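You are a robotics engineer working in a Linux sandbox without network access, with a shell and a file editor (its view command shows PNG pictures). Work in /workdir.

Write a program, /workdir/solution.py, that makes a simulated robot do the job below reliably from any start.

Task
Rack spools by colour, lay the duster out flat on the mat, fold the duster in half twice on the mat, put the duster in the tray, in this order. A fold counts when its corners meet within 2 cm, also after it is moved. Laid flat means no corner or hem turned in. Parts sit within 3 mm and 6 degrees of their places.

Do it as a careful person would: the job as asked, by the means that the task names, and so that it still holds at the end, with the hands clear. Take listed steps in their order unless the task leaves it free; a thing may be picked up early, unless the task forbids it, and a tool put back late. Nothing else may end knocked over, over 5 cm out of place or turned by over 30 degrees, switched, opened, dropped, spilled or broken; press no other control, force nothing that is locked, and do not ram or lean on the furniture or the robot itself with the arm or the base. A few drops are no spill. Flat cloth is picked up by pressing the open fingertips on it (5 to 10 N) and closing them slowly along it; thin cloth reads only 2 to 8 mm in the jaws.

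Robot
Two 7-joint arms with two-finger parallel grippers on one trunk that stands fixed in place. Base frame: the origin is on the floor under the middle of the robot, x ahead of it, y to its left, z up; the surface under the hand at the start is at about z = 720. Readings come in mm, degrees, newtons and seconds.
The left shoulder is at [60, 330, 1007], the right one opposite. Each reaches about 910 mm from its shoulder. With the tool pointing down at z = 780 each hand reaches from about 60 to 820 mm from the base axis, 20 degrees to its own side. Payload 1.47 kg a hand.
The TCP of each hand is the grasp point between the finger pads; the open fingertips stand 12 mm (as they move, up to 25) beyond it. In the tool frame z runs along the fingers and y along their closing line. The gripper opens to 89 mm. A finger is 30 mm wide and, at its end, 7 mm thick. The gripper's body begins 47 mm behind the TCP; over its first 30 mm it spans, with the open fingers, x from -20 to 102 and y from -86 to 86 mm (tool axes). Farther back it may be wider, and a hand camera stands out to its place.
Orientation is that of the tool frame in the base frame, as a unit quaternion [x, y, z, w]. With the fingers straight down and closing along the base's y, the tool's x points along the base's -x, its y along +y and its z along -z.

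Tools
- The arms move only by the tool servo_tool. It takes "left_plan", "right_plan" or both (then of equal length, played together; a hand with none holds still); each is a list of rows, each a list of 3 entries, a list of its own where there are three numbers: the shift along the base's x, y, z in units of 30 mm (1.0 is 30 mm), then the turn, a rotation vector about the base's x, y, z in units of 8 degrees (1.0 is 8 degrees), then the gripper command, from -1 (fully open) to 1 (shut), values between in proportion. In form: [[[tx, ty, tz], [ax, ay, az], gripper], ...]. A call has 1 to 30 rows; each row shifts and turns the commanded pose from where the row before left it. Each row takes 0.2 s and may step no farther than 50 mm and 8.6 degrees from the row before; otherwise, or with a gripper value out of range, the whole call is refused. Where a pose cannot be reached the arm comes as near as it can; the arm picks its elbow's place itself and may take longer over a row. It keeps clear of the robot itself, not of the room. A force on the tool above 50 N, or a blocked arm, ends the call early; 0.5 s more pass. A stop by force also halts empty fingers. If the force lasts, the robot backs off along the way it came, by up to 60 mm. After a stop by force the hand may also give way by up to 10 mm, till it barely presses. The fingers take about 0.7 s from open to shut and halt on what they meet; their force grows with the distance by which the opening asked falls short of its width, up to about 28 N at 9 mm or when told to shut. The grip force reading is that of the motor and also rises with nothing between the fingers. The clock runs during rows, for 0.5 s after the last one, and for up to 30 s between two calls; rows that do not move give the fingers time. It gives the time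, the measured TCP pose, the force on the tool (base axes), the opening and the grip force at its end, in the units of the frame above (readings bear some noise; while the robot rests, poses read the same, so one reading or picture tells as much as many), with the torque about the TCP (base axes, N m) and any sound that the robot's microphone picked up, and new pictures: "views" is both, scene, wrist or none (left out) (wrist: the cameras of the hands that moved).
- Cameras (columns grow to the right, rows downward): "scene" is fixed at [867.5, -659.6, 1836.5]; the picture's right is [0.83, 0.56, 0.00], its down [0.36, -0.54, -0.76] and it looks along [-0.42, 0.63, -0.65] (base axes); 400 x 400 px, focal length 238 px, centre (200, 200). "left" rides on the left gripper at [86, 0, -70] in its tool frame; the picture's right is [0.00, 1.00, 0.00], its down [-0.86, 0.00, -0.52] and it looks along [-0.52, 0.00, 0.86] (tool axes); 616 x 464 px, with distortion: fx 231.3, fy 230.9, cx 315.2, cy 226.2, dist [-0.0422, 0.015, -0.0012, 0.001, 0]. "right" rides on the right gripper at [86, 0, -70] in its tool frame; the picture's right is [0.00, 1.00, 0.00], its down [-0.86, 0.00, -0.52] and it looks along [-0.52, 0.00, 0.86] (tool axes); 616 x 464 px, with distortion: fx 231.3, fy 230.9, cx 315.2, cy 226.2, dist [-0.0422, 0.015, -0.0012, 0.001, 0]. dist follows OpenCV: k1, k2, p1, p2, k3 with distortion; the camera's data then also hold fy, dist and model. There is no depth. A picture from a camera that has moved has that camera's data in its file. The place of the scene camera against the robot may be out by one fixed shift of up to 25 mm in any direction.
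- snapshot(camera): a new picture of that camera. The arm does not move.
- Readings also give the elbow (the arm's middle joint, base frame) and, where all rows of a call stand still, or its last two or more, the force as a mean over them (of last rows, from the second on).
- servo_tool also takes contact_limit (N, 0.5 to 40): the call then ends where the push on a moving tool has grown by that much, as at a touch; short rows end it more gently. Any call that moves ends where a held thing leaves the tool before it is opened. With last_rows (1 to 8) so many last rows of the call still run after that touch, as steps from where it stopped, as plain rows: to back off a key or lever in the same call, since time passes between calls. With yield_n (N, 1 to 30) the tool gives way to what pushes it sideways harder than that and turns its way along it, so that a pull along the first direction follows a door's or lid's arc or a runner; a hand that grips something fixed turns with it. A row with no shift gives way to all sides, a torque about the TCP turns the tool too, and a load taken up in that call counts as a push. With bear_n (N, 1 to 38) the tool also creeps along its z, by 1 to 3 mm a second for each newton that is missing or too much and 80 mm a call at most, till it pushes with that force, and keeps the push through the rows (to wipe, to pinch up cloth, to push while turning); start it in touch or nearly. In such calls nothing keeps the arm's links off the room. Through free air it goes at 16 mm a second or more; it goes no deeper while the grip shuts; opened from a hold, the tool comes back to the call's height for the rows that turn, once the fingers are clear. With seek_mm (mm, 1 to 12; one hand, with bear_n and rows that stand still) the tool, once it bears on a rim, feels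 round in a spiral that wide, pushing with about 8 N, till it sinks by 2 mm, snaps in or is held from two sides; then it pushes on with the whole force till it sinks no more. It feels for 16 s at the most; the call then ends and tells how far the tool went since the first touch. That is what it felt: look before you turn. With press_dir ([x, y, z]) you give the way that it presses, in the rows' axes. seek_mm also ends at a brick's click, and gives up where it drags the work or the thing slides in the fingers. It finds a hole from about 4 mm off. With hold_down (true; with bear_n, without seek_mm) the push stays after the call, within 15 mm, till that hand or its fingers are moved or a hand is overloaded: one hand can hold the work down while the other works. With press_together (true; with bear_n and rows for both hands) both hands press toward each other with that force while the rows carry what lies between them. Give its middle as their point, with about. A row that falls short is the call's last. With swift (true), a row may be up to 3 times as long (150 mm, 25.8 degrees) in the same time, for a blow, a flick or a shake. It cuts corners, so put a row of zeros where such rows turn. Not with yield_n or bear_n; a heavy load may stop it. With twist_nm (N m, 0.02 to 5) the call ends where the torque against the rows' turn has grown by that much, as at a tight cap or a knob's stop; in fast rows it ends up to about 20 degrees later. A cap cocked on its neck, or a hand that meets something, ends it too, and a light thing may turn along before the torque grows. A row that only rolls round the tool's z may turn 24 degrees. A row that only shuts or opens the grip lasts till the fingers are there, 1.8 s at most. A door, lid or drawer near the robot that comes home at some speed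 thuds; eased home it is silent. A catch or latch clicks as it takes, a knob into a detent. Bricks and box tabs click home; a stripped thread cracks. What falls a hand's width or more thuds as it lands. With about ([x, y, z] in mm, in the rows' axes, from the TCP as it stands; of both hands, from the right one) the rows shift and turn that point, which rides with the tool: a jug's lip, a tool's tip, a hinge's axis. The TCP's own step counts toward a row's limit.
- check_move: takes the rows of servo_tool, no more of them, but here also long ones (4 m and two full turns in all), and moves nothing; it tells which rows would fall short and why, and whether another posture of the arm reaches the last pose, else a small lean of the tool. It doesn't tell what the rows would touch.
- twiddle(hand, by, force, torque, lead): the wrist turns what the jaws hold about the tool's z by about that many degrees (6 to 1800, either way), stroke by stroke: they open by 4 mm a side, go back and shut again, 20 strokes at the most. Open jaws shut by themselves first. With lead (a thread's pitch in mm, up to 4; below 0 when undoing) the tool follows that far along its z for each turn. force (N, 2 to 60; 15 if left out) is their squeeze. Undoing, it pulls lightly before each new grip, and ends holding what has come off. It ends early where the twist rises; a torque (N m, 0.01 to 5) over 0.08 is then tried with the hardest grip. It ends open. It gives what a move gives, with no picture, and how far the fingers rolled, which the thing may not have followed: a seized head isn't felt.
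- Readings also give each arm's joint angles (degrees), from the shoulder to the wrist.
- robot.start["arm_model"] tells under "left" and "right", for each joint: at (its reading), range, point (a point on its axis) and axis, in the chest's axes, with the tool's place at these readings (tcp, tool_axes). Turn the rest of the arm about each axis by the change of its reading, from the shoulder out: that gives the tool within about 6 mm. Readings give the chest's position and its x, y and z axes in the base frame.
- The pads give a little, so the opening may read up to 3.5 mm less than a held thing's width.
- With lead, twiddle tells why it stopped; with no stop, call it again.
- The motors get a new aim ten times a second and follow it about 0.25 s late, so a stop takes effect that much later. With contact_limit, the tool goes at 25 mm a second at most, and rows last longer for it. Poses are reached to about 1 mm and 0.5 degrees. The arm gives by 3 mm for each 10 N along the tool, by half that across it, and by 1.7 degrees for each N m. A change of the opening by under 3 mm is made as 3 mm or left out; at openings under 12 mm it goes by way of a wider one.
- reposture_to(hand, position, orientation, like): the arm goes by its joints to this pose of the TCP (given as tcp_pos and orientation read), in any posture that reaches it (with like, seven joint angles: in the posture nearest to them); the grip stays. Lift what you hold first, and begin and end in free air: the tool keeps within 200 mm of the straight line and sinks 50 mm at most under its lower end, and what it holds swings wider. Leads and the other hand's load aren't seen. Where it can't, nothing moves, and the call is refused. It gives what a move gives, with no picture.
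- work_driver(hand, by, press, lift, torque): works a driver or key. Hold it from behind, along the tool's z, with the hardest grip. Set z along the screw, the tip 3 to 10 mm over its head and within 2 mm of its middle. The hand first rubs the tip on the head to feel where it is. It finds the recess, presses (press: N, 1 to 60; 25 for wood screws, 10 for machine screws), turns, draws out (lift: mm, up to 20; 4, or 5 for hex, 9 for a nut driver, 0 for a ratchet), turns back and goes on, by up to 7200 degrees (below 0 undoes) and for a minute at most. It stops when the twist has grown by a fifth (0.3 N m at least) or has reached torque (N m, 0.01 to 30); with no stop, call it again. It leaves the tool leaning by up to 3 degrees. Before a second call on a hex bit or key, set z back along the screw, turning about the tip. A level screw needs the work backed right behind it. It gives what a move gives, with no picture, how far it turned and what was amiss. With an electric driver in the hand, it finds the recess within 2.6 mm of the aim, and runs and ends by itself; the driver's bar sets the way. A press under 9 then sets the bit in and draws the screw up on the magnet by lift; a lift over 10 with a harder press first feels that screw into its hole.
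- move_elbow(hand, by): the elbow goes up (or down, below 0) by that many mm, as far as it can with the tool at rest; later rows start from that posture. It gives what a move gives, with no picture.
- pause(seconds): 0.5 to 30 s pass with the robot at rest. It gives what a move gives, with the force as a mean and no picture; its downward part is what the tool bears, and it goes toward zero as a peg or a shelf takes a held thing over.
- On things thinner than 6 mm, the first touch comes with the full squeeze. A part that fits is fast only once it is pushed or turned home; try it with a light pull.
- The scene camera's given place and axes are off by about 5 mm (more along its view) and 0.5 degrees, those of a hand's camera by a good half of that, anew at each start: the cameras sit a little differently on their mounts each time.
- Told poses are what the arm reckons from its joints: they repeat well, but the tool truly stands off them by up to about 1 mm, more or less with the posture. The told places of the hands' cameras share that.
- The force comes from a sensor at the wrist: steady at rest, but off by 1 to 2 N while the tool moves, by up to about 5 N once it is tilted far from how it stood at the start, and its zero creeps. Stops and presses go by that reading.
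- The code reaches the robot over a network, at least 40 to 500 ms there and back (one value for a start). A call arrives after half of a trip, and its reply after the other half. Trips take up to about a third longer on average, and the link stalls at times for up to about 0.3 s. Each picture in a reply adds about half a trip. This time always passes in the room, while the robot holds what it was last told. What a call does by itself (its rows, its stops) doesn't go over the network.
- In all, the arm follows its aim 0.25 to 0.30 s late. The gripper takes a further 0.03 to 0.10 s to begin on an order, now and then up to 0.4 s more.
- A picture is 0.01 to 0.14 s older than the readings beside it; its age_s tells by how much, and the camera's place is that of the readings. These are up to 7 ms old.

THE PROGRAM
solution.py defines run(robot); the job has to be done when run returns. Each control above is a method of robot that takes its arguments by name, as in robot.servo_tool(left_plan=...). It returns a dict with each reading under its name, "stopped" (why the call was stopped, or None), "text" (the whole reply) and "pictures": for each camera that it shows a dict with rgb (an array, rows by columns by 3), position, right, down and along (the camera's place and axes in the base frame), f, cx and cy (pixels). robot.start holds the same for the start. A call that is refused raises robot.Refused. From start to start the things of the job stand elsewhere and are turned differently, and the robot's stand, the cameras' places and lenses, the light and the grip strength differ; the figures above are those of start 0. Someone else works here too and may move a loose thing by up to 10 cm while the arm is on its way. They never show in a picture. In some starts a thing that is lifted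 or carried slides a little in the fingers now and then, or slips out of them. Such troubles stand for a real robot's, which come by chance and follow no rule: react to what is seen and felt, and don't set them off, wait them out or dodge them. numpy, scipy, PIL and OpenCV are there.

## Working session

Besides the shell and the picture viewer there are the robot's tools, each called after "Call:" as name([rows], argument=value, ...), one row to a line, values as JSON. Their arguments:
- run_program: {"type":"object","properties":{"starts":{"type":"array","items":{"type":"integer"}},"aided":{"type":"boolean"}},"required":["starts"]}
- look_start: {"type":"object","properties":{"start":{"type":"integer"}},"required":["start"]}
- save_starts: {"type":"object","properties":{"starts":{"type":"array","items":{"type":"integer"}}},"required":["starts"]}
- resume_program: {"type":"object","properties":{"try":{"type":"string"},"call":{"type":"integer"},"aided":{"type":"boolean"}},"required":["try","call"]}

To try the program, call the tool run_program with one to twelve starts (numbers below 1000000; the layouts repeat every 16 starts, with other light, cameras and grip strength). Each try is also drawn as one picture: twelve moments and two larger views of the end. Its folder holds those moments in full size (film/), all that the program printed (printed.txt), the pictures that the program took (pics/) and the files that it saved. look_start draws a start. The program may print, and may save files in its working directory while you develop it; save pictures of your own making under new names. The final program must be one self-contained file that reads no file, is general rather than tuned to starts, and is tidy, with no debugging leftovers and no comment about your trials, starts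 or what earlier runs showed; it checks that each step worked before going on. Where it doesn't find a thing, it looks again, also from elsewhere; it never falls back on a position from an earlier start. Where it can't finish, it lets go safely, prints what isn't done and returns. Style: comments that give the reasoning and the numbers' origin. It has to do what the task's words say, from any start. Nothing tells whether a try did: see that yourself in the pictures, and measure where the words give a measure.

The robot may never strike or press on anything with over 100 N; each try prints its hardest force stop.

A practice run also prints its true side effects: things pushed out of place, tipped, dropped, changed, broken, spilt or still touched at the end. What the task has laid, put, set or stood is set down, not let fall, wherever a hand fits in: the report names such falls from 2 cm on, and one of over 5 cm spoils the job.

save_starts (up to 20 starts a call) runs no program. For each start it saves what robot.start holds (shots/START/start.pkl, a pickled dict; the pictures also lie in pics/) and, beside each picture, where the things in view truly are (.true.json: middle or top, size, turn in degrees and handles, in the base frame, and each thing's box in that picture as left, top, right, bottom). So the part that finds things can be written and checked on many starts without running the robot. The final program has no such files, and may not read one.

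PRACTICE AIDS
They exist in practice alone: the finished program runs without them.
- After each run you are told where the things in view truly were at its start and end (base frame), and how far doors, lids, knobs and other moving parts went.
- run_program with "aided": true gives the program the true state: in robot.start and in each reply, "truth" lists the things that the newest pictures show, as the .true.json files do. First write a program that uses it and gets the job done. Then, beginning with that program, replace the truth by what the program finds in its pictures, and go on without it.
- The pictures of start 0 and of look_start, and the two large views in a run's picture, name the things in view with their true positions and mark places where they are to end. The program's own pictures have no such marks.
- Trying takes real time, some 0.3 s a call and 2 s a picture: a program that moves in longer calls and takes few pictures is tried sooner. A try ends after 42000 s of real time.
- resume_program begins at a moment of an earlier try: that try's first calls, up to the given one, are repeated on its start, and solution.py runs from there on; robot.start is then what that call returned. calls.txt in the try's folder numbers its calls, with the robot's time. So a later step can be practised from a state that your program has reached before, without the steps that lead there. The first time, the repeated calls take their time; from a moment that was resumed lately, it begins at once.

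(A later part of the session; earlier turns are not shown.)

```bash
cd /workdir; cat src/c_bench.py src/z_dev.py src/r9.py src/r3.py mk.sh dev/res2.sh; python3 dev/sm.py 090
```

```text
RIM_Z = MAT_Z - 1.5


def blueness(rgb):
    c = rgb.astype(np.float32) + 4
    return (c[..., 2] - c[..., 0]) / c.sum(-1)


def rough_mat(views):
    """The big blue square on the table: x, y, turn and half side, good to some millimetres. None if it isn't seen whole."""
    plan = Plan((600, 0), (400, 700), MAT_Z, 3.0)
    mask = np.zeros(plan.xy.shape[:2], bool)
    for view in views:
        rgb, clear = plan.draw(view)
        blue = cv2.GaussianBlur(blueness(rgb), (0, 0), 1.0)
        mask |= clear & (blue > np.median(blue[clear]) + 0.08) & (rgb[..., 1] > rgb[..., 0])
    mask = cv2.morphologyEx(mask.astype(np.uint8), cv2.MORPH_OPEN, np.ones((9, 9)))
    for rim in sorted(cv2.findContours(mask, cv2.RETR_EXTERNAL, cv2.CHAIN_APPROX_NONE)[0], key=cv2.contourArea, reverse=True):
        centre, size, turn = cv2.minAreaRect(plan.mm(rim[:, 0]).astype(np.float32))
        if 300 < min(size) and max(size) < 1.1 * min(size) and 9 * cv2.contourArea(rim) > 0.7 * size[0] * size[1]:
            return V(*centre, (turn + 45) % 90 - 45, np.mean(size) / 2)
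    return None


def mat_edges(view, mat):
    """Pixels on the mat's four sides, with the side's number. Mat and table differ most in red."""
    across = np.arange(-14, 14.1, 0.5)
    found = []
    for side in range(4):
        out = direction(mat[2] + 90 * side)
        xy = mat[:2] + np.arange(15 - mat[3], mat[3] - 14, 10)[:, None, None] * perp(out) + (mat[3] + across)[:, None] * out
        rgb, clear = view.sample(level(xy, RIM_Z))
        red = cv2.blur(rgb[..., 0].astype(np.float32), (3, 1))
        for i in np.flatnonzero(clear.all(1)):
            k = 8 + np.argmax(red[i, 12:-4] - red[i, 4:-12])
            inner, outer = rgb[i, k - 8:k - 5].mean(0), rgb[i, k + 6:k + 9].mean(0)
            if outer[0] > 1.4 * inner[0] and blueness(inner) > blueness(outer) + 0.08 and yellowness(outer) < 0.2:
                share = np.clip((red[i, k - 6:k + 7] - inner[0]) / (outer[0] - inner[0]), 0, 1)
                found.append((*view.pixels(level(xy[i, k] + out * 0.5 * (6.5 - share.sum()), RIM_Z)), side))
    return np.array(found).reshape(-1, 3)


def fit_mounts(shots, mat):
    """The two cameras' mounts and the mat that make its sides fall together in all pictures. shots: (hand, picture)."""
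    edges = [mat_edges(View(pic), mat) for _, pic in shots]

    def misses(q):
        out = [q[:12] / np.tile([3, 3, 3, 0.4, 0.4, 0.4], 2)]
        for (h, pic), e in zip(shots, edges):
            if len(e):
                xy = View(pic, q[:12].reshape(2, 6)[HANDS.index(h)]).on_plane(e[:, :2], RIM_Z)[:, :2]
                out.append(np.sum((xy - q[12:14]) * direction(q[14] + 90 * e[:, 2]).T, 1) - q[15])
        return np.concatenate(out)
    fit = least_squares(misses, np.r_[np.zeros(12), mat], loss="soft_l1", f_scale=0.7, diff_step=1e-4)
    miss = abs(fit.fun[12:])
    log("calibration", np.round(fit.x, 2).tolist(), [len(e) for e in edges], np.percentile(miss, [50, 90]).round(2))  # dev
    if len(miss) < 200 or np.median(miss) > 1.0:
        raise Trouble("the mat's sides do not agree between the pictures")
    return dict(zip(HANDS, fit.x[:12].reshape(2, 6))), fit.x[12:]


def look_from(arms, places):
    """places: hand -> (x, y, z, yaw). The still rows let the arm come to rest, as a picture is older than its pose."""
    aims = {}
    for h, (*p, yaw) in places.items():
        room = np.clip((yaw - azimuth(h, p)) * SIDE[h], 20, 340)
        aims[h] = dict(p=V(*p), yaw=azimuth(h, p) + room * SIDE[h], lean=lean_for(h, p), w=OPEN)
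    arms.travel(aims, {h: {} for h in aims} | {"rows": 4}, views="wrist")
    for h in places:
        if places[h][2] > 990:
            arms.tidy(h)
    return [arms.view(h) for h in places]


def find_mat(arms):
    """Finds the mat and, from its sides as seen from three ways and heights, how the hand cameras truly sit."""
    for x, y in ((480, 0), (520, 200), (520, -200)):
        mat = rough_mat(look_from(arms, {h: (x, y + 200 * SIDE[h], 1130, 0) for h in HANDS}))
        if mat is not None:
            break
    else:
        raise Trouble("no mat is in sight")
    shots = [(h, arms.pictures[h]) for h in HANDS]
    for ahead, aside, z, yaw in ((10, 160, 1000, 170), (-30, 130, 880, 270)):
        look_from(arms, {h: (mat[0] + ahead, mat[1] + aside * SIDE[h], z, yaw * SIDE[h]) for h in HANDS})
        shots += [(h, arms.pictures[h]) for h in HANDS]
    arms.mount, mat = fit_mounts(shots, mat)
    return mat


TRAY_SIDE, TRAY_RIM_Z = 225.0, 742.0


def tray_in(view, mat):
    """The red square in this picture, drawn at the height of its rim: x, y and turn. None if it isn't seen whole."""
    plan = Plan(mat[:2] + V(50, 250), (330, 450), TRAY_RIM_Z, 1.5)
    rgb, clear = plan.draw(view)
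    c = cv2.GaussianBlur(rgb, (0, 0), 1.0).astype(np.float32) + 4
    red = clear & (c[..., 0] - c[..., 1] > 0.28 * c.sum(-1))
    for rim in cv2.findContours(red.astype(np.uint8), cv2.RETR_EXTERNAL, cv2.CHAIN_APPROX_NONE)[0]:
        centre, size, turn = cv2.minAreaRect(plan.mm(rim[:, 0]).astype(np.float32))
        if max(abs(V(*size) - TRAY_SIDE)) < 25:
            return V(*centre, (turn + 45) % 90 - 45)
    return None


def look_down(arms, xy, z):
    """The left camera's picture of this spot from nearly straight above."""
    return look_from(arms, {L: (xy[0], xy[1] + 30, z, 90)})[0]


def find_tray(arms, mat):
    """From straight above only the rim shows in the tray's outline, so a first sight from anywhere is followed by one from there."""
    for place in ((60, 300), (0, 150), (0, 450), (100, 0)):
        tray = tray_in(look_down(arms, mat[:2] + place, 1080), mat)
        if tray is not None and (tray := tray_in(look_down(arms, tray, 980), mat)) is not None:
            say(f"tray {tray.round(1)}")  # dev
            return tray
    raise Trouble("the tray is not in sight")


def from_tray(tray, xy):
    """How far points lie from the tray's middle along its sides, whichever way is farther; 105 mm is its inner wall."""
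    d = np.asarray(xy, float) - tray[:2]
    return np.maximum(abs(d @ direction(tray[2])), abs(d @ direction(tray[2] + 90)))


# ---- development hooks
import json, time
_T0 = time.time()
_state = dict(n=0, truth=None, arms=None)


def log(*a):
    with open("log.txt", "a") as f:
        print(*a, file=f)


def _save(name, p, truth):
    open("p" + name + ".png", "wb").write(cv2.imencode(".png", np.asarray(p["rgb"])[:, :, ::-1])[1].tobytes())
    d = {k: (v.tolist() if hasattr(v, "tolist") else v) for k, v in p.items() if k != "rgb"}
    d["truth"] = truth
    d["mount"] = _state["arms"].mount.get(name.split("_")[1], np.zeros(6)).tolist()
    d["tag"] = _state.get("tag", "")
    json.dump(d, open("p" + name + ".json", "w"))


_call = Arms.call


def _traced(self, name, **kw):
    r = _call(self, name, **kw)
    _state["n"] += 1
    _state["arms"] = self
    if r.get("pictures"):
        _state["truth"] = r.get("truth")
        for c, p in r["pictures"].items():
            _save(f"{_state['n'] + 1:03d}_{c}", p, r.get("truth"))
    if name not in ("snapshot", "check_move"):
        extra = [l for l in r["text"].split("\n") if not l.startswith(("left_", "right_", "chest", "t:", "left joints", "right joints", "stops so far"))]
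        if extra and extra[0] != "taken":
            log("   !", _state["n"] + 1, " ".join(extra)[:300])
    return r


Arms.call = _traced


def truth(name, src=None):
    return [x for x in (src or _state["truth"] or []) if x["name"] == name]


def say(tag, hands=()):
    a = _state["arms"]
    s = f"[{_state['n'] + 1} t={a.last['t']:.0f}] {tag}"
    for h in hands:
        y, l = a.yaw_lean(h)
        s += f" | {h[0]} {np.round(a.pos(h)).astype(int).tolist()} y{y:.0f} l{l[0]:.0f},{l[1]:.0f} F{a.last[h + '_ft_force']} g{a.gap(h)}"
    log(s)


def say_cloth(tag, o=None):
    d = truth("duster")
    s = f"{tag}" + (f" area {o.area / 1000:.1f}" if o is not None else "")
    if d:
        d = d[0]
        s += f" open {d['lies_open']} top {d['top_z']:.0f} " + str([[int(v) for v in c] for c in d["own_corners"]]).replace(" ", "")
    say(s)


def say_spool(tag):
    a = _state["arms"]
    s = tag
    for t in (_state["truth"] or []):
        if t["name"] == "spool" and "centre" in t and norm(V(*t["centre"]) - a.pos(R)) < 45:
            s += f" true {(V(*t['centre']) - a.pos(R)).round(1)} tilt {t.get('tilt')}"
    say(s + f" g{a.gap(R)}")


def say_joints():
    a = _state["arms"]
    log("   joints", *[np.round(a.last[h + "_joint angles"]).astype(int).tolist() for h in HANDS])


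def run(robot):
    arms = Arms(robot)
    _state["arms"] = arms  # dev
    left = ["rack the spools by colour", "lay the duster flat, fold it twice and put it in the tray"]
    try:
        mat = find_mat(arms)
        duster, spools = Duster(arms, mat), Spools(arms, mat)
        duster.park(L)
        if spools.rack_all():
            say("SPOOLS True")  # dev
            left.pop(0)
            arms.rack = [spools.pegs[i][0] + V(0, 0, SPOOL_H) for i in (0, -1)]
            log("rack", [c.round(1).tolist() for c in arms.rack])  # dev
            if duster.fold_and_stow(6):
                say("DUSTER True")  # dev
                left.pop(0)
    except (Trouble, robot.Refused) as trouble:
        print("Stopped:", trouble)
    arms.withdraw()
    print("Not done: " + "; ".join(left) if left else "Done.")


def run(robot):
    arms = Arms(robot)
    _state["arms"] = arms
    mat = find_mat(arms)
    cloth = Duster(arms, mat)
    arms.rack = [V(mat[0] + dx, mat[1] - 230, 790) for dx in (-150, 160)]
    for attempt in range(4):
        cloth.tilt = (0, 20)[(attempt + int(mat[0] + 5) // 50) % 2]
        try:
            o = cloth.search()
            say(f"* T{cloth.tilt}")
            if o.area > 0.8 * HEMS.prod():
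                say("* relay")
                cloth.take_far_corners(o)
            else:
                cloth.double(o)
                cloth.take_apex()
            cloth.spread()
            cloth.smooth()
            say("FLAT")
        except Trouble as trouble:
            say("TROUBLE " + str(trouble), HANDS)
            cloth.put_aside()
        if _state["n"] > 170:
            break
#!/bin/bash
cd /workdir/src; cat a_core.py b_see.py $(ls c_*.py d_*.py e_*.py 2>/dev/null) z_dev.py "$@" > ../solution.py; python3 -m py_compile ../solution.py && echo built
#!/bin/bash
# res2.sh RUN body.py : solution for resume_program on any start of that run (calibration picked by the lens)
cd /workdir
python3 - "$@" <<'P'
import sys,re,glob,json
r,body=sys.argv[1:3]; T={}
for d in glob.glob(f'runs/{r}_start*'):
    L=open(d+'/log.txt').read()
    c=eval(re.search(r'calibration (\[.*?\])',L).group(1)); t=[float(x) for x in re.search(r'\] tray \[(.*?)\]',L).group(1).split()]
    T[int(d.split('start')[-1])]=(c,t,json.load(open(sorted(glob.glob(d+'/p*_left.json'))[0]))['truth'])
def key(tr): return [x['centre'][:2] for x in tr if x['name']=='spool']
T=[(c,t,key(tr)) for c,t,tr in T.values()]
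open('src/_res.py','w').write(f'''

def start_up(robot):
    arms = Arms(robot)
    _state["arms"] = arms
    arms.call("snapshot", camera="scene")
    now = [x["centre"][:2] for x in truth("spool")]
    c, t, _ = min({T}, key=lambda e: np.median([min([norm(V(*a) - b) for a in now]) for b in e[2]] or [999]))
    q = V(*c)
    log("calibration", q.tolist())
    arms.mount = dict(zip(HANDS, q[:12].reshape(2, 6)))
    cloth = Duster(arms, q[12:])
    cloth.tray = V(*t)
    say(f"tray {{cloth.tray}}")
    return arms, cloth


def K(tag):
    _state["arms"].call("snapshot", camera="scene")
    d = truth("duster")[0]
    c = np.array(d["own_corners"])
    say(f"* {{tag}} {{np.linalg.norm(c[:, None] - c, axis=2).max():.0f}} top{{d['top_z'] - 723:.0f}} " + str((c - c[np.argmin(c[:, 2])]).round().astype(int).tolist()).replace(" ", ""))
'''+open(body).read())
P
./mk.sh _res.py
== 44: SPOOLS True
  @69 .3 g1.9 len363 g3.7 span386 tri@101 adv65 g1.9 @128=.83/f67 p13 @137=1.0/f2 FLAT g2.5/2.5 F1@146(271x152) pk@153=18 [10 0][2.1 7.9] g12.7 pk@163=28 pk@174=28 [23 0][7 8.5] X(corners do not meet)
  @181 .27 g2.8 len233 g2.8 len279 g13.9 len323 g12.4 span376 len316 g2.5 len351 g13.6 span375 tri@269 adv0 adv42 g0.3 g1.9 !294 stopped in row 4 (right hand): the held thing left the X(stopped in row 4 (right hand): h) ~295 L 51 -33
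  @305 .64 g12.1 len342 g11.2 span385 tri@337 adv18 adv54 g1.6 !358 stopped in row 8 (right hand): the held thing left the ~365 L 47 1 ~365 R 47 1 ~366 R 1 0 ~369 L 18 -6 X(a hand has no room for its move) ~370 L 19 -5 ~370 L 19 -7
  @377 .39 g0.0 g2.8 len345 g1.9 span382 tri@414 adv8 adv45 g1.9 !435 stopped in row 11 (right hand): the held thing left the @448=.5/f76 X(duster does not come flat)
  @455 .5 g3.1 len329 g2.5 span366 len332 g0.0 g2.5 len337 g2.5 span361 tri@524 adv57 g0.0 g2.5 ~554 L 24 2 ~555 R 3 1 ~556 L 2 2 ~556 R 2 2 @557=.81/f28 p13 @566=.86/f46 p02 @575=.98/f7 p13 @584=.96/f49 X(duster does not come flat)
  @592 .96 g6.5 len350 g2.5 span390 tri@624 adv47 adv49 g2.8 @658=.85/f39 p13 @667=.9/f31 p13 @676=.97/f14 p02 ~682 R 9 5 ~683 R 4 4 ~684 R 4 4 @685=.98/f8 p13 @694=1.0/f4 FLAT g2.5/2.5 F1@703(292x139) pk@710=16 [0 0][3.6 3.1] g3.1 pk@720=17 pk@731=18 [10 0][1 2] DUSTER True
== 45: SPOOLS True
  @76 .29 g2.0 len381 g2.0 span394 tri@108 adv59 g2.9 @135=.87/f45 p13 @144=1.0/f4 FLAT g2.4/2.4 F1@153(270x152) pk@160=14 [0 0][4.5 2.5] g6.4 pk@170=7 pk@181=7 [4 0][2.2 0.8] DUSTER True
== 46: SPOOLS True
  @81 .27 g2.0 len358 g14.4 g2.4 span368 len354 g2.4 len367 !145 stopped in row 2 (right hand): the held thing left the g2.0 span398 tri@156 adv35 adv72 g3.6 @191=.76/f33 p13 @200=.89/f45 p02 @209=.91/f40 p13 @218=.95/f61 X(duster does not come flat)
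  @226 .95 * relay g2.4 g2.4 @251=.87/f57 p13 @260=1.0/f2 FLAT g2.4/2.4 F1@269(275x149) pk@276=12 [6 0][1.6 0.8] g2.8 pk@286=18 pk@297=19 [19 2][2.8 1.3] X(corners do not meet)
  @304 .26 g2.4 len335 g2.0 len377 g2.8 span395 tri@345 adv51 g2.0 @373=.84/f80 p13 @382=.97/f8 p02 @391=.95/f5 p13 @400=.97/f3 p12 @409=.99/f3 p03 @418=.99/f6 p13 @427=1.0/f5 p02 @436=1.0/f4 FLAT g2.4/2.0 F1@445(269x151) pk@452=34 [4 0][1.3 4.3] g6.8 pk@462=25 pk@473=26 [18 0][2 6.1] X(corners do not meet)
  @480 .27 g2.0 len301 g2.4 len273 g12.4 !517 stopped in row 28 (left hand): the held thing left the X(stopped in row 28 (left hand): h)
  @525 .21 g6.4 len253 g6.0 len224 g1.6 len272 g2.0 len339 g2.0 span371 len350 g1.2 g2.4 len326 g2.0 span358 X(duster stays bunched)
  @642 .32 g3.2 len249 g2.0 len262 g2.0 len338 g2.8 span370 len363 g2.4 len336 !727 stopped in row 2 (right hand): the held thing left the g2.4 span360 tri@738 adv45 adv45 g2.0 @773=.77/f46 p13 @782=.97/f12 p02 @791=1.0/f3 FLAT g2.4/2.0 F1@800(274x151) pk@807=27 [35 4][-1.2 3.6] X(corners do not meet)
== 47: SPOOLS True
  @70 .36 g1.9 len381 g10.1 span399 tri@102 adv62 g2.4 @130=.88/f60 p13 @139=1.0/f3 FLAT g2.4/2.4 F1@148(272x153) pk@155=16 [4 0][2.2 4 ] g2.9 pk@165=23 pk@176=24 [15 0][2.6 4.9] DUSTER True
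== 48: SPOOLS True
  @69 .26 g3.1 len316 g2.8 span339 len342 g2.5 len376 g2.8 span392 tri@133 adv48 adv54 g1.9 @167=.8/f42 p13 @176=.92/f14 p03 ~179 R 30 8 ~180 R 7 7 ~181 R 5 5 @185=.98/f4 FLAT g2.5/2.5 F1@194(289x158) X(first fold is askew)
  @205 .54 g2.8 len337 g0.9 g2.8 len366 g2.5 span377 len370 g4.0 len358 g2.8 span388 tri@283 adv57 g2.8 @311=.74/f46 p13 @320=.93/f46 p02 @329=.92/f43 p13 @338=.96/f5 p02 @347=.96/f43 X(duster does not come flat)
  @355 .96 * relay g1.9 g2.5 @380=.86/f53 p13 @389=1.0/f5 FLAT g2.5/2.5 F1@398(270x149) pk@405=13 [0 0][3.6 1.7] g3.1 pk@415=11 pk@426=12 [0 0][2.3 4.3] DUSTER True
== 49: SPOOLS True
  @85 .31 g8.8 len147 g0.7 g3.2 len303 g2.3 span327 len313 g0.0 g10.4 len337 g2.3 span381 tri@169 adv56 g0.0 g3.6 @202=.86/f48 p13 @211=.9/f20 p02 @220=.94/f17 p13 @229=.94/f19 X(duster does not come flat)
  @237 .94 g2.3 len376 g2.0 span395 tri@269 adv37 adv64 g2.0 @303=.87/f35 p13 @312=1.0/f13 p02 @321=1.0/f15 p13 @330=1.0/f13 X(duster does not come flat)
  @338 1.0 * relay g2.3 g1.6 @363=.88/f43 p13 @372=.99/f22 p13 @381=.98/f26 p13 @390=.98/f26 X(duster does not come flat)
  @398 .98 g5.6 len356 g13.7 span389 tri@430 adv45 adv71 g3.2 @464=.67/f50 p13 @473=.91/f35 p02 @482=.92/f27 p13 @491=.92/f27 p02 @500=.93/f22 X(duster does not come flat)
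  @508 .93 * relay g2.0 g2.0 @534=.89/f53 p13 @543=.93/f59 p13 @552=.96/f46 p02 @561=.95/f48 X(duster does not come flat)
  @569 .95 g2.0 len353 g2.3 span401 tri@594 adv54 g4.3 @621=.78/f59 p13 @630=.97/f18 p02 @639=.97/f17 p13 @648=.99/f18 X(duster does not come flat)
== 50: SPOOLS True
  @69 .28 g2.4 len348 g12.7 span367 len357 g2.9 len358 g2.9 span392 tri@133 adv50 adv59 g2.9 @168=.73/f46 p13 @177=.96/f13 p02 @186=.98/f11 p13 ~192 R 16 7 ~193 R 7 7 ~194 R 6 6 @195=1.0/f13 X(duster does not come flat)
  @203 1.0 * relay g2.9 g1.9 @228=.86/f27 p13 @237=.96/f12 p02 ~240 R 30 7 ~241 R 8 8 ~242 R 5 5 ~243 R 5 5 ~244 R 5 5 ~245 R 5 5 @246=.99/f14 p13 ~251 R 6 6 ~252 R 6 6 ~253 R 5 5 ~254 R 5 5 @255=.97/f15 X(duster does not come flat)
  @263 .97 g2.4 len367 g2.9 span400 tri@295 adv27 adv32 adv37 g2.9 @336=.68/f58 p03 ~339 R 19 7 ~340 R 7 7 ~341 R 5 5 @345=.77/f46 p13 @354=.93/f21 p02 ~359 R 15 8 ~360 R 8 6 ~361 R 5 5 ~362 R 5 5 @363=.96/f18 p13 ~367 R 8 8 ~368 R 5 5 ~369 R 5 5 ~370 R 6 6 ~371 R 4 4 @372=.98/f15 p02 ~375 R 31 7 ~376 R 7 7 ~377 R 5 5 ~378 R 4 4 ~379 R 5 5 ~380 R 4 4 @381=.98/f16 X(duster does not come flat)
  @389 .98 * relay g2.4 g1.9 @414=.87/f36 p13 @423=1.0/f16 p02 ~429 R 9 6 ~430 R 5 5 ~431 R 5 5 @432=1.0/f15 p13 @441=.96/f13 X(duster does not come flat)
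  @449 .96 g2.9 len377 g2.9 span394 tri@481 adv21 adv52 g2.9 @516=.77/f82 p13 @525=.98/f12 p02 ~528 R 31 7 ~529 R 7 7 ~530 R 5 5 ~531 R 5 5 ~532 R 5 5 ~533 R 5 5 @534=.98/f10 p13 @543=1.0/f12 X(duster does not come flat)
  @551 1.0 * relay g1.9 g2.4 @576=.85/f48 p13 @585=1.0/f12 p02 ~591 R 9 5 ~592 R 5 5 ~593 R 5 5 @594=1.0/f10 p13 @603=1.0/f10 X(duster does not come flat)
== 51: SPOOLS True
  @69 .24 g2.0 len383 g2.3 span398 tri@101 adv46 adv82 g3.6 @135=.85/f75 p13 @144=.89/f69 p13 @153=.99/f16 p02 @162=.99/f16 p13 @171=1.0/f4 FLAT g2.3/2.3 F1@180(271x152) pk@187=19 [0 0][3.7 6.5] g3.6 pk@197=11 pk@208=11 [2 0][2.8 4.1] DUSTER True
== 52: SPOOLS True
  @69 .29 g1.9 len379 g2.6 span391 tri@101 adv45 adv89 g2.9 @137=.88/f70 p13 @146=1.0/f11 p02 @155=1.0/f10 p13 @164=1.0/f9 X(duster does not come flat)
  @172 1.0 * relay g1.9 g1.9 @197=.92/f52 p13 @206=.97/f52 p13 @215=.98/f47 p02 @224=.97/f50 X(duster does not come flat)
  @232 .97 g2.6 len383 !248 stopped in row 2 (right hand): the held thing left the g1.9 span398 tri@259 adv44 adv48 g1.9 ~291 L 28 6 ~292 R 7 5 ~293 L 6 6 ~293 R 6 6 @293=.67/f55 p13 @302=.87/f44 p02 ~307 R 11 6 ~308 R 5 5 ~309 R 5 5 ~310 R 4 4 @311=.88/f44 p13 @320=.95/f44 X(duster does not come flat)
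  @329 .95 * relay g1.9 g1.9 ~348 L 49 2 ~348 R 49 2 ~349 R 3 2 ~352 L 19 -5 X(a hand has no room for its move) ~353 L 22 -3 ~353 L 22 -4
  @360 .8 g3.2 len373 g3.2 span387 tri@385 adv43 adv57 g1.9 @419=.78/f52 p13 @428=.87/f37 p02 @437=.91/f53 p13 @447=.96/f43 X(duster does not come flat)
  @455 .96 * relay g1.9 g1.9 @480=.75/f67 p13 @489=.76/f69 p13 @498=.92/f47 p02 ~504 R 9 6 ~505 R 5 5 ~506 R 4 4 @507=.91/f48 p13 @516=.82/f50 X(duster does not come flat)
== 53: SPOOLS True
  @68 .31 g2.0 len346 g2.6 span395 tri@100 adv21 adv41 g2.0 @134=.6/f54 p13 ~140 R 15 8 ~141 R 7 7 @143=.91/f37 p02 ~149 R 18 8 ~150 R 7 7 ~151 R 7 7 @152=.96/f6 p13 @161=.98/f3 FLAT g2.3/2.3 F1@170(262x152) pk@177=32 [7 4][-2.2 4.7] g3.6 pk@187=28 pk@198=27 [26 0][7.8 3.6] X(corners do not meet)
  @205 .26 g2.3 len311 g2.6 len321 !237 stopped in row 2 (right hand): the held thing left the g2.0 span356 len322 g2.0 len351 g2.6 span384 tri@280 adv33 adv38 g2.6 @315=.78/f62 p13 @324=1.0/f4 FLAT g2.3/2.6 F1@333(283x141) pk@340=44 [15 9][0 10.9] X(corners do not meet)
  @348 .27 g2.3 len284 g2.3 len305 g2.6 span332 len311 g3.6 len349 g2.3 span381 tri@421 adv52 g2.3 ~434 L 26 7 ~434 R 26 7 ~442 L 40 -3 X(a hand has no room for its move)
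  @453 .59 g2.0 len379 g2.6 span396 tri@485 adv55 g2.3 @513=.8/f46 p13 @522=1.0/f2 FLAT g2.3/2.3 F1@531(252x151) X(first fold is askew)
  @541 .5 g2.6 len354 g2.3 len362 g4.0 span396 tri@581 adv49 adv86 g2.0 @616=.84/f49 p13 @625=.92/f19 p02 @634=.98/f15 p13 @643=1.0/f3 FLAT g2.3/2.3 F1@652(251x151) X(first fold is askew)
  @662 .5 g2.0 len287 g3.6 len336 g2.6 span364 len335 g2.0 len372 !725 stopped in row 2 (right hand): the held thing left the g2.0 span391 tri@736 adv57 g3.3 !750 stopped in row 12 (right hand): the held thing left the X(duster slipped)
== 54: SPOOLS True
  @68 .27 g2.3 len372 g2.3 span390 tri@100 adv51 g2.0 @128=.8/f55 p13 @137=1.0/f2 FLAT g2.3/2.0 F1@146(273x149) pk@153=31 [2 0][-2.5 1.5] g3.2 pk@163=24 pk@174=24 [11 0][0.7 2.9] DUSTER True
== 55: SPOOLS True
  @70 .31 g2.5 len365 !94 stopped in row 2 (right hand): the held thing left the t g2.5 span380 tri@105 adv22 adv26 adv37 g1.6 @146=.88/f40 p13 @155=.88/f39 p13 @164=1.0/f3 FLAT g2.5/2.5 F1@173(270x153) pk@180=13 [0 0][3.5 6 ] g3.7 pk@190=10 pk@201=11 [0 0][2.3 4.5] DUSTER True
```

```bash
cd /workdir; cat dev/ol.py; python3 dev/ol.py 3 1.3 090s50:195,255,432,603 090s52:164 090s49:330; grep -n "LOOK smooth" runs/090_start50/log.txt | head -30
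```

```text
exec(open('/workdir/dev/off.py').read())
# ol.py cols scale run:call,.. : survey outline with the frame
cols,sc=int(sys.argv[1]),float(sys.argv[2])
T=[]
for a in sys.argv[3:]:
  r,cs=a.split(':')
  for c in cs.split(','):
    fl,fr=files([f'{r}:{c}l,{c}r']); vs=[load(fl),load(fr)]; m=mat_of(os.path.dirname(fl))
    o=Outline(vs,m); q,dent,where=o.frame()
    pl=Plan(m+V(0,25),(190,190),724,sc); a,ca=pl.draw(vs[0]); b,cb=pl.draw(vs[1])
    im=np.where((pl.xy[...,1]>m[1]+25)[...,None],a,b).copy()
    cv2.polylines(im,[pl.cell(o.rim).round().astype(np.int32)],True,(255,255,255),1)
    cv2.polylines(im,[pl.cell(q).round().astype(np.int32)],True,(0,0,0),1)
    mark(im,pl,where,(255,0,255),r=5)
    d=tr(vs[0],'duster')[0]
    for i,k in enumerate(d['own_corners']): mark(im,pl,k[:2],txt=f'{i} {k[2]-723:.0f}')
    cv2.putText(im,f"{r[3:]} {c} {d['lies_open']} t{d['top_z']-723:.0f} d{dent:.0f}",(3,im.shape[0]-6),0,.45,(255,255,255),1)
    T.append(im)
show(T,cols)
65:[168 t=413] LOOK smooth 0 area 58.3 open 0.73 top 754 [[582,-227,724],[543,56,724],[794,73,748],[737,-142,724]]
69:[177 t=431] LOOK smooth 1 area 76.9 open 0.96 top 739 [[570,-217,724],[521,74,724],[797,85,731],[796,-191,724]]
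73:[186 t=447] LOOK smooth 2 area 78.2 open 0.98 top 733 [[540,-230,724],[522,63,724],[797,88,729],[793,-190,724]]
80:[195 t=463] LOOK smooth 3 area 79.6 open 1.0 top 729 [[550,-229,724],[519,67,724],[795,86,729],[802,-191,724]]
93:[228 t=543] LOOK smooth 0 area 69.5 open 0.86 top 749 [[547,-231,724],[535,64,724],[802,67,741],[760,-173,724]]
97:[237 t=560] LOOK smooth 1 area 78.1 open 0.96 top 734 [[537,-223,724],[530,69,724],[801,63,734],[790,-214,724]]
107:[246 t=575] LOOK smooth 2 area 78.9 open 0.99 top 732 [[521,-224,724],[530,69,724],[804,64,731],[782,-214,724]]
115:[255 t=592] LOOK smooth 3 area 78.1 open 0.97 top 734 [[535,-225,724],[532,67,724],[804,60,734],[790,-216,724]]
145:[336 t=780] LOOK smooth 0 area 54.1 open 0.68 top 749 [[599,-246,724],[547,10,724],[780,64,745],[743,-155,724]]
152:[345 t=798] LOOK smooth 1 area 61.3 open 0.77 top 748 [[508,-200,724],[517,66,724],[787,68,739],[701,-166,724]]
156:[354 t=817] LOOK smooth 2 area 75.8 open 0.93 top 736 [[508,-211,724],[515,67,724],[781,53,736],[760,-217,724]]
164:[363 t=833] LOOK smooth 3 area 77.4 open 0.96 top 734 [[501,-225,724],[515,67,724],[784,68,731],[757,-210,724]]
173:[372 t=848] LOOK smooth 4 area 78.7 open 0.98 top 729 [[515,-226,724],[512,69,724],[784,66,729],[771,-213,724]]
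183:[381 t=864] LOOK smooth 5 area 79.2 open 0.98 top 732 [[504,-227,724],[512,68,724],[785,66,728],[762,-212,724]]
196:[414 t=941] LOOK smooth 0 area 69.1 open 0.87 top 744 [[549,-226,724],[539,67,724],[799,70,742],[761,-164,724]]
200:[423 t=958] LOOK smooth 1 area 79.1 open 1.0 top 734 [[535,-218,724],[530,76,724],[802,71,730],[788,-206,724]]
207:[432 t=976] LOOK smooth 2 area 79.5 open 1.0 top 730 [[529,-219,724],[530,76,724],[803,75,730],[787,-204,724]]
211:[441 t=992] LOOK smooth 3 area 77.9 open 0.96 top 732 [[533,-219,724],[534,72,724],[805,62,732],[789,-216,724]]
240:[516 t=1170] LOOK smooth 0 area 61.2 open 0.77 top 751 [[579,-247,724],[539,31,724],[794,76,739],[742,-159,725]]
244:[525 t=1189] LOOK smooth 1 area 78.4 open 0.98 top 739 [[575,-245,724],[503,42,724],[771,98,730],[800,-177,724]]
254:[534 t=1206] LOOK smooth 2 area 78.6 open 0.98 top 735 [[551,-247,724],[503,42,724],[773,96,728],[800,-177,724]]
258:[543 t=1224] LOOK smooth 3 area 80.8 open 1.0 top 729 [[552,-245,724],[497,48,724],[768,98,728],[802,-179,724]]
271:[576 t=1302] LOOK smooth 0 area 67.4 open 0.85 top 746 [[542,-228,724],[536,66,724],[795,77,740],[742,-182,724]]
275:[585 t=1319] LOOK smooth 1 area 79.7 open 1.0 top 736 [[528,-216,724],[520,81,724],[796,70,730],[775,-206,724]]
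282:[594 t=1334] LOOK smooth 2 area 80.1 open 1.0 top 739 [[508,-216,724],[521,79,724],[796,72,728],[775,-206,724]]
286:[603 t=1349] LOOK smooth 3 area 80.5 open 1.0 top 731 [[508,-214,724],[521,81,724],[797,64,728],[769,-218,724]]
```

View /workdir/dev/v/a.png

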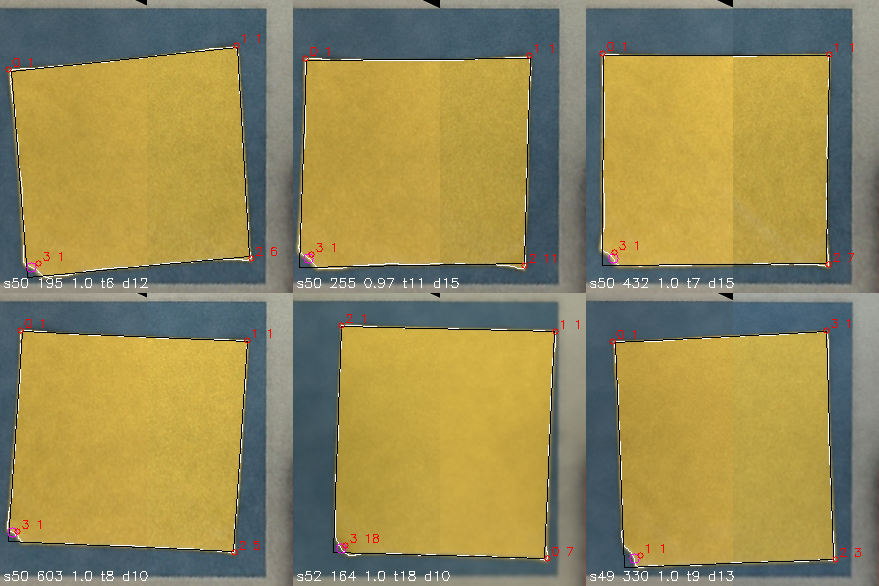

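```bash
cd /workdir; cat dev/cr.py dev/off.py; python3 dev/ol.py 4 1.1 090s50:168,177,228,237,414,423,576,585 090s49:303,312,363,372
```

```text
exec(open('/workdir/dev/off.py').read())
# cr.py cols corner(0..3 = NR,FR,FL,NL) files : close-up of one corner of the laid duster
cols,k=int(sys.argv[1]),int(sys.argv[2])
T=[]
for f in files(sys.argv[3:]):
    v=load(f); d=tr(v,'duster'); m=mat_of(os.path.dirname(f))
    pl=Plan(m+V(0,28)+SQUARE[k]*100,80,724,0.7); im=pl.draw(v)[0]
    s=os.path.dirname(f).split('start')[-1]+' '+os.path.basename(f)[1:4]
    if d:
        d=d[0]
        for i,c in enumerate(d['own_corners']): mark(im,pl,v.on_plane(v.pixels(c),724)[0],txt=f'{i} {c[2]-723:.0f}')
        s+=f" {d['lies_open']} t{d['top_z']-723:.0f}"
    cv2.putText(im,s,(3,im.shape[0]-6),0,.45,(255,255,255),1)
    T.append(im)
show(T,cols)
import json,pickle,glob,os,sys
for f in ['a_core.py','b_see.py']+sorted(os.path.basename(x) for x in glob.glob('/workdir/src/[cde]_*.py')): exec(open('/workdir/src/'+f).read())
def say(*a,**k): pass
def log(*a): pass
def say_cloth(*a,**k): pass
def load(path):
    path=path[:-4] if path.endswith('.png') else path
    d=json.load(open(path+'.json')); d['rgb']=cv2.imread(path+'.png')[:,:,::-1].copy()
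    m=d.get('mount',np.zeros(6)); lg=os.path.dirname(path)+'/log.txt'
    if os.path.exists(lg) and 'scene' not in path:
        c=[l for l in open(lg) if l.startswith('calibration')]
        if c: m=np.array(eval(c[0][12:c[0].index(']')+1])[:12]).reshape(2,6)[int('right' in path)]
    v=View(d,m); v.truth=d.get('truth'); v.d=d; return v
def tr(v,name): return [t for t in (v.truth or []) if t['name']==name]
MATS=[(600,25),(550,-25),(650,-75),(500,-25),(500,25),(600,75),(550,225),(500,25),(600,25),(600,-25),(600,-125),(550,25),(600,-25),(550,75),(600,-75),(500,-25)]
def mat_of(run): return V(*MATS[int(run.rstrip('/').split('start')[-1].split('/')[0])%16])
def show(tiles,cols,name='a'):
    H=max(t.shape[0] for t in tiles); W=max(t.shape[1] for t in tiles); T=[]
    for t in tiles:
        if t.ndim==2: t=np.dstack([t]*3)
        c=np.zeros((H,W,3),np.uint8); c[:t.shape[0],:t.shape[1]]=t; T.append(c)
    while len(T)%cols: T.append(np.zeros((H,W,3),np.uint8))
    cv2.imwrite(f'/workdir/dev/v/{name}.png',np.vstack([np.hstack(T[i:i+cols]) for i in range(0,len(T),cols)])[:,:,::-1])
def mark(im,pl,p,col=(255,0,0),txt=None,r=3):
    c=tuple(int(round(x)) for x in pl.cell(p)); cv2.circle(im,c,r,col,1)
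    if txt is not None: cv2.putText(im,str(txt),(c[0]+4,c[1]-3),0,.4,col,1)
def files(args):
    """run_start:call[l|r],call.. -> newest picture at or before that call"""
    out=[]
    for a in args:
        if ':' not in a: out.append(a); continue
        r,cs=a.split(':'); r='/workdir/runs/'+r.replace('s','_start')
        for c in cs.split(','):
            cam={'r':'right','l':'left','s':'scene'}.get(c[-1],'left'); n=int(c.rstrip('lrs'))
            out.append([f for f in sorted(glob.glob(f'{r}/p*_{cam}.png')) if int(os.path.basename(f)[1:4])<=n][-1])
    return out
```

View /workdir/dev/v/a.png

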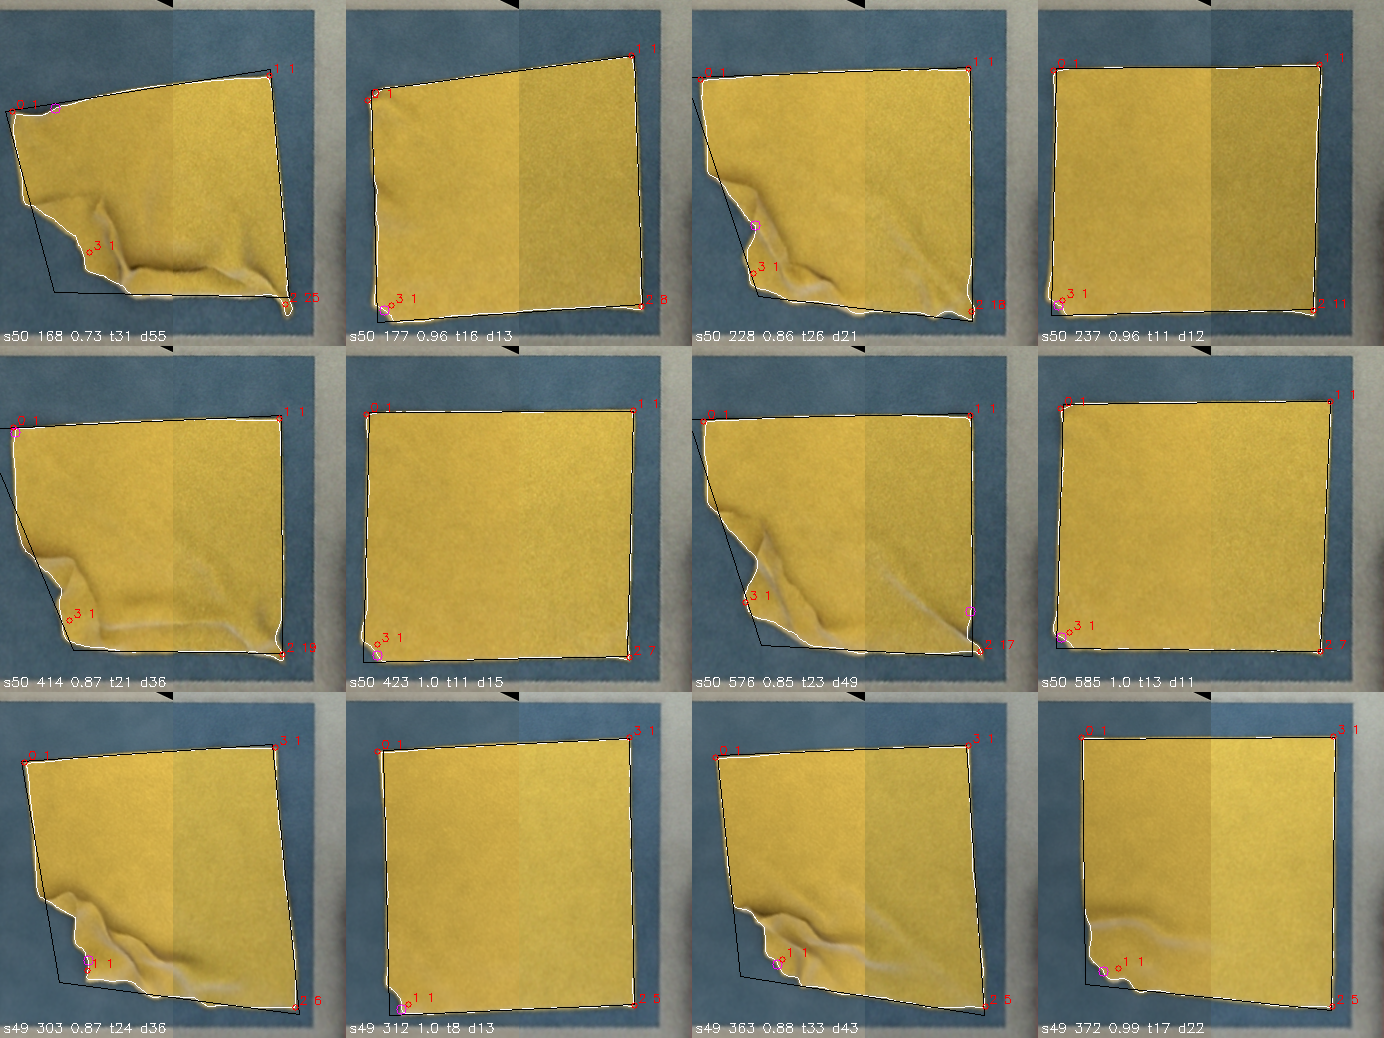

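```bash
cd /workdir; python3 dev/ol.py 5 1.35 090s52:137,146,197,206,224,293,320,419,447,480 090s48:311,320,338,347 090s46:191,200,218 090s44:557,575,584
```

```text
(no output)
```

View /workdir/dev/v/a.png

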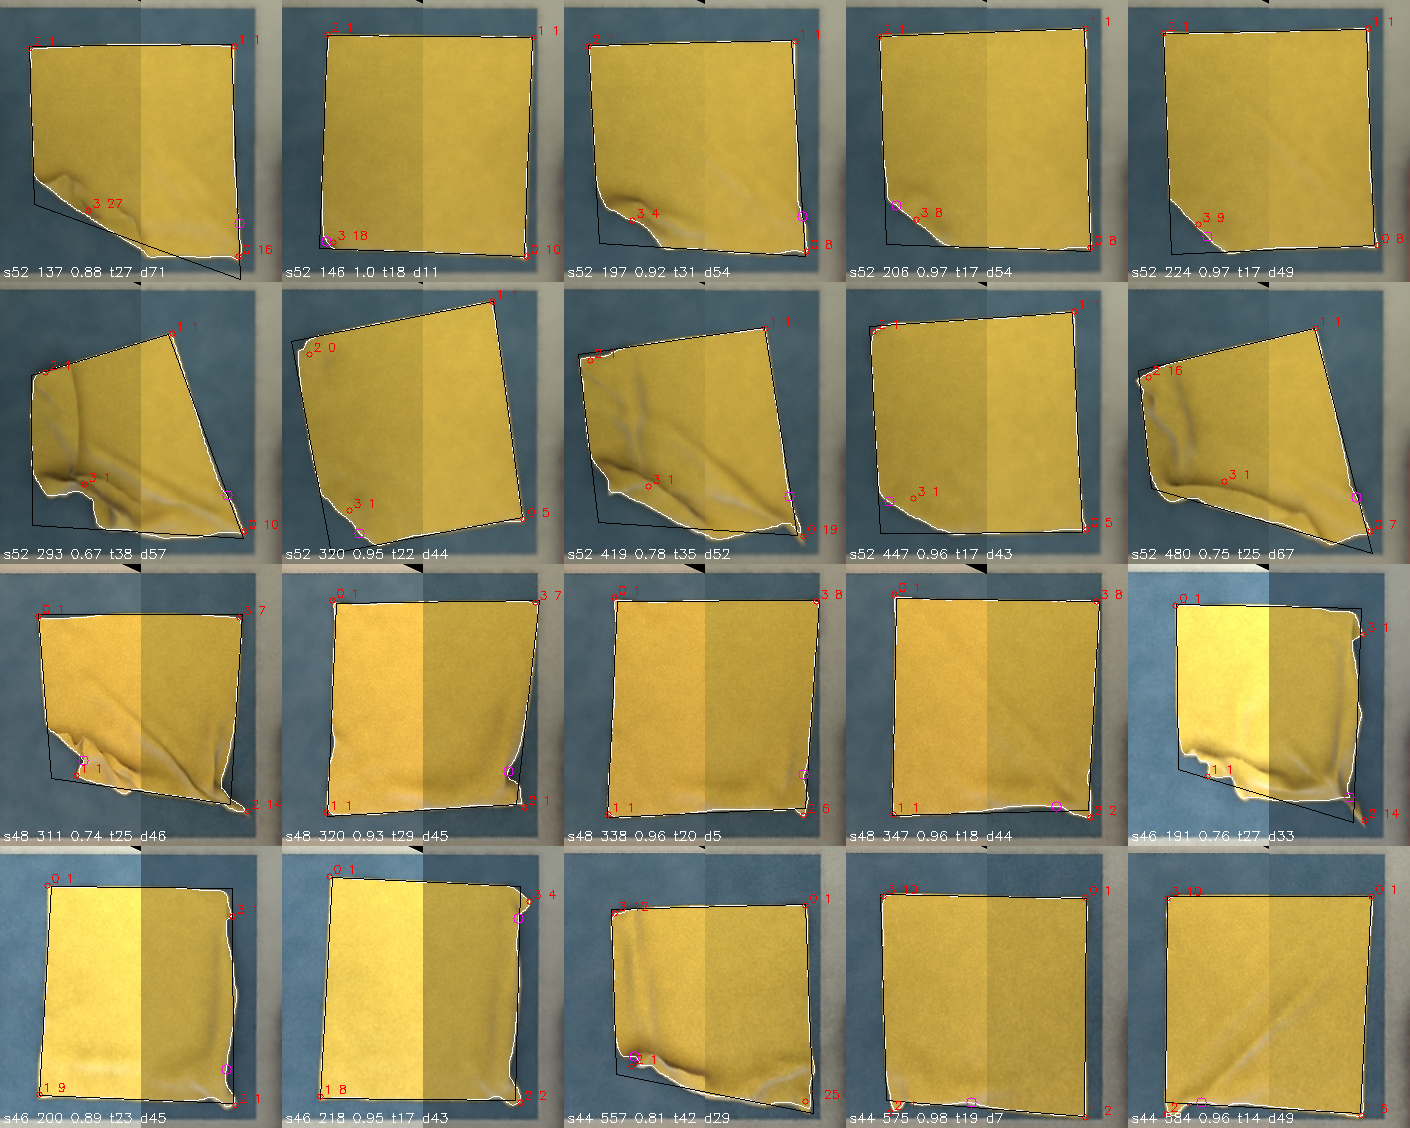

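```bash
cd /workdir; ls dev
```

```text
a_core_081.py
b1.py
base.py
c_cloth_056.py
c_cloth_065.py
c_cloth_070.py
c_cloth_071.py
c_cloth_072.py
c_cloth_081.py
c_cloth_085.py
c_cloth_086.py
c_cloth_087.py
c_cloth_088.py
c_cloth_089.py
c_cloth_090.py
cr.py
crop.py
e1.py
e13.py
e14.py
e15.py
e16.py
e17.py
e18.py
e19.py
e2.py
e20.py
e21.py
e22.py
e3.py
e4.py
e5.py
e6.py
e7.py
e8.py
e9.py
first.py
k.sh
km.py
kv.py
lg.sh
mk.sh
mont.py
off.py
ol.py
prim.py
r.sh
res.sh
res2.sh
seq.sh
sm.py
t1.py
t2.py
t3.py
t4.py
t5.py
t6.py
t7.py
t8.py
t9.py
top.py
tray.py
v
vis.py
wide.py
zoom.py
```

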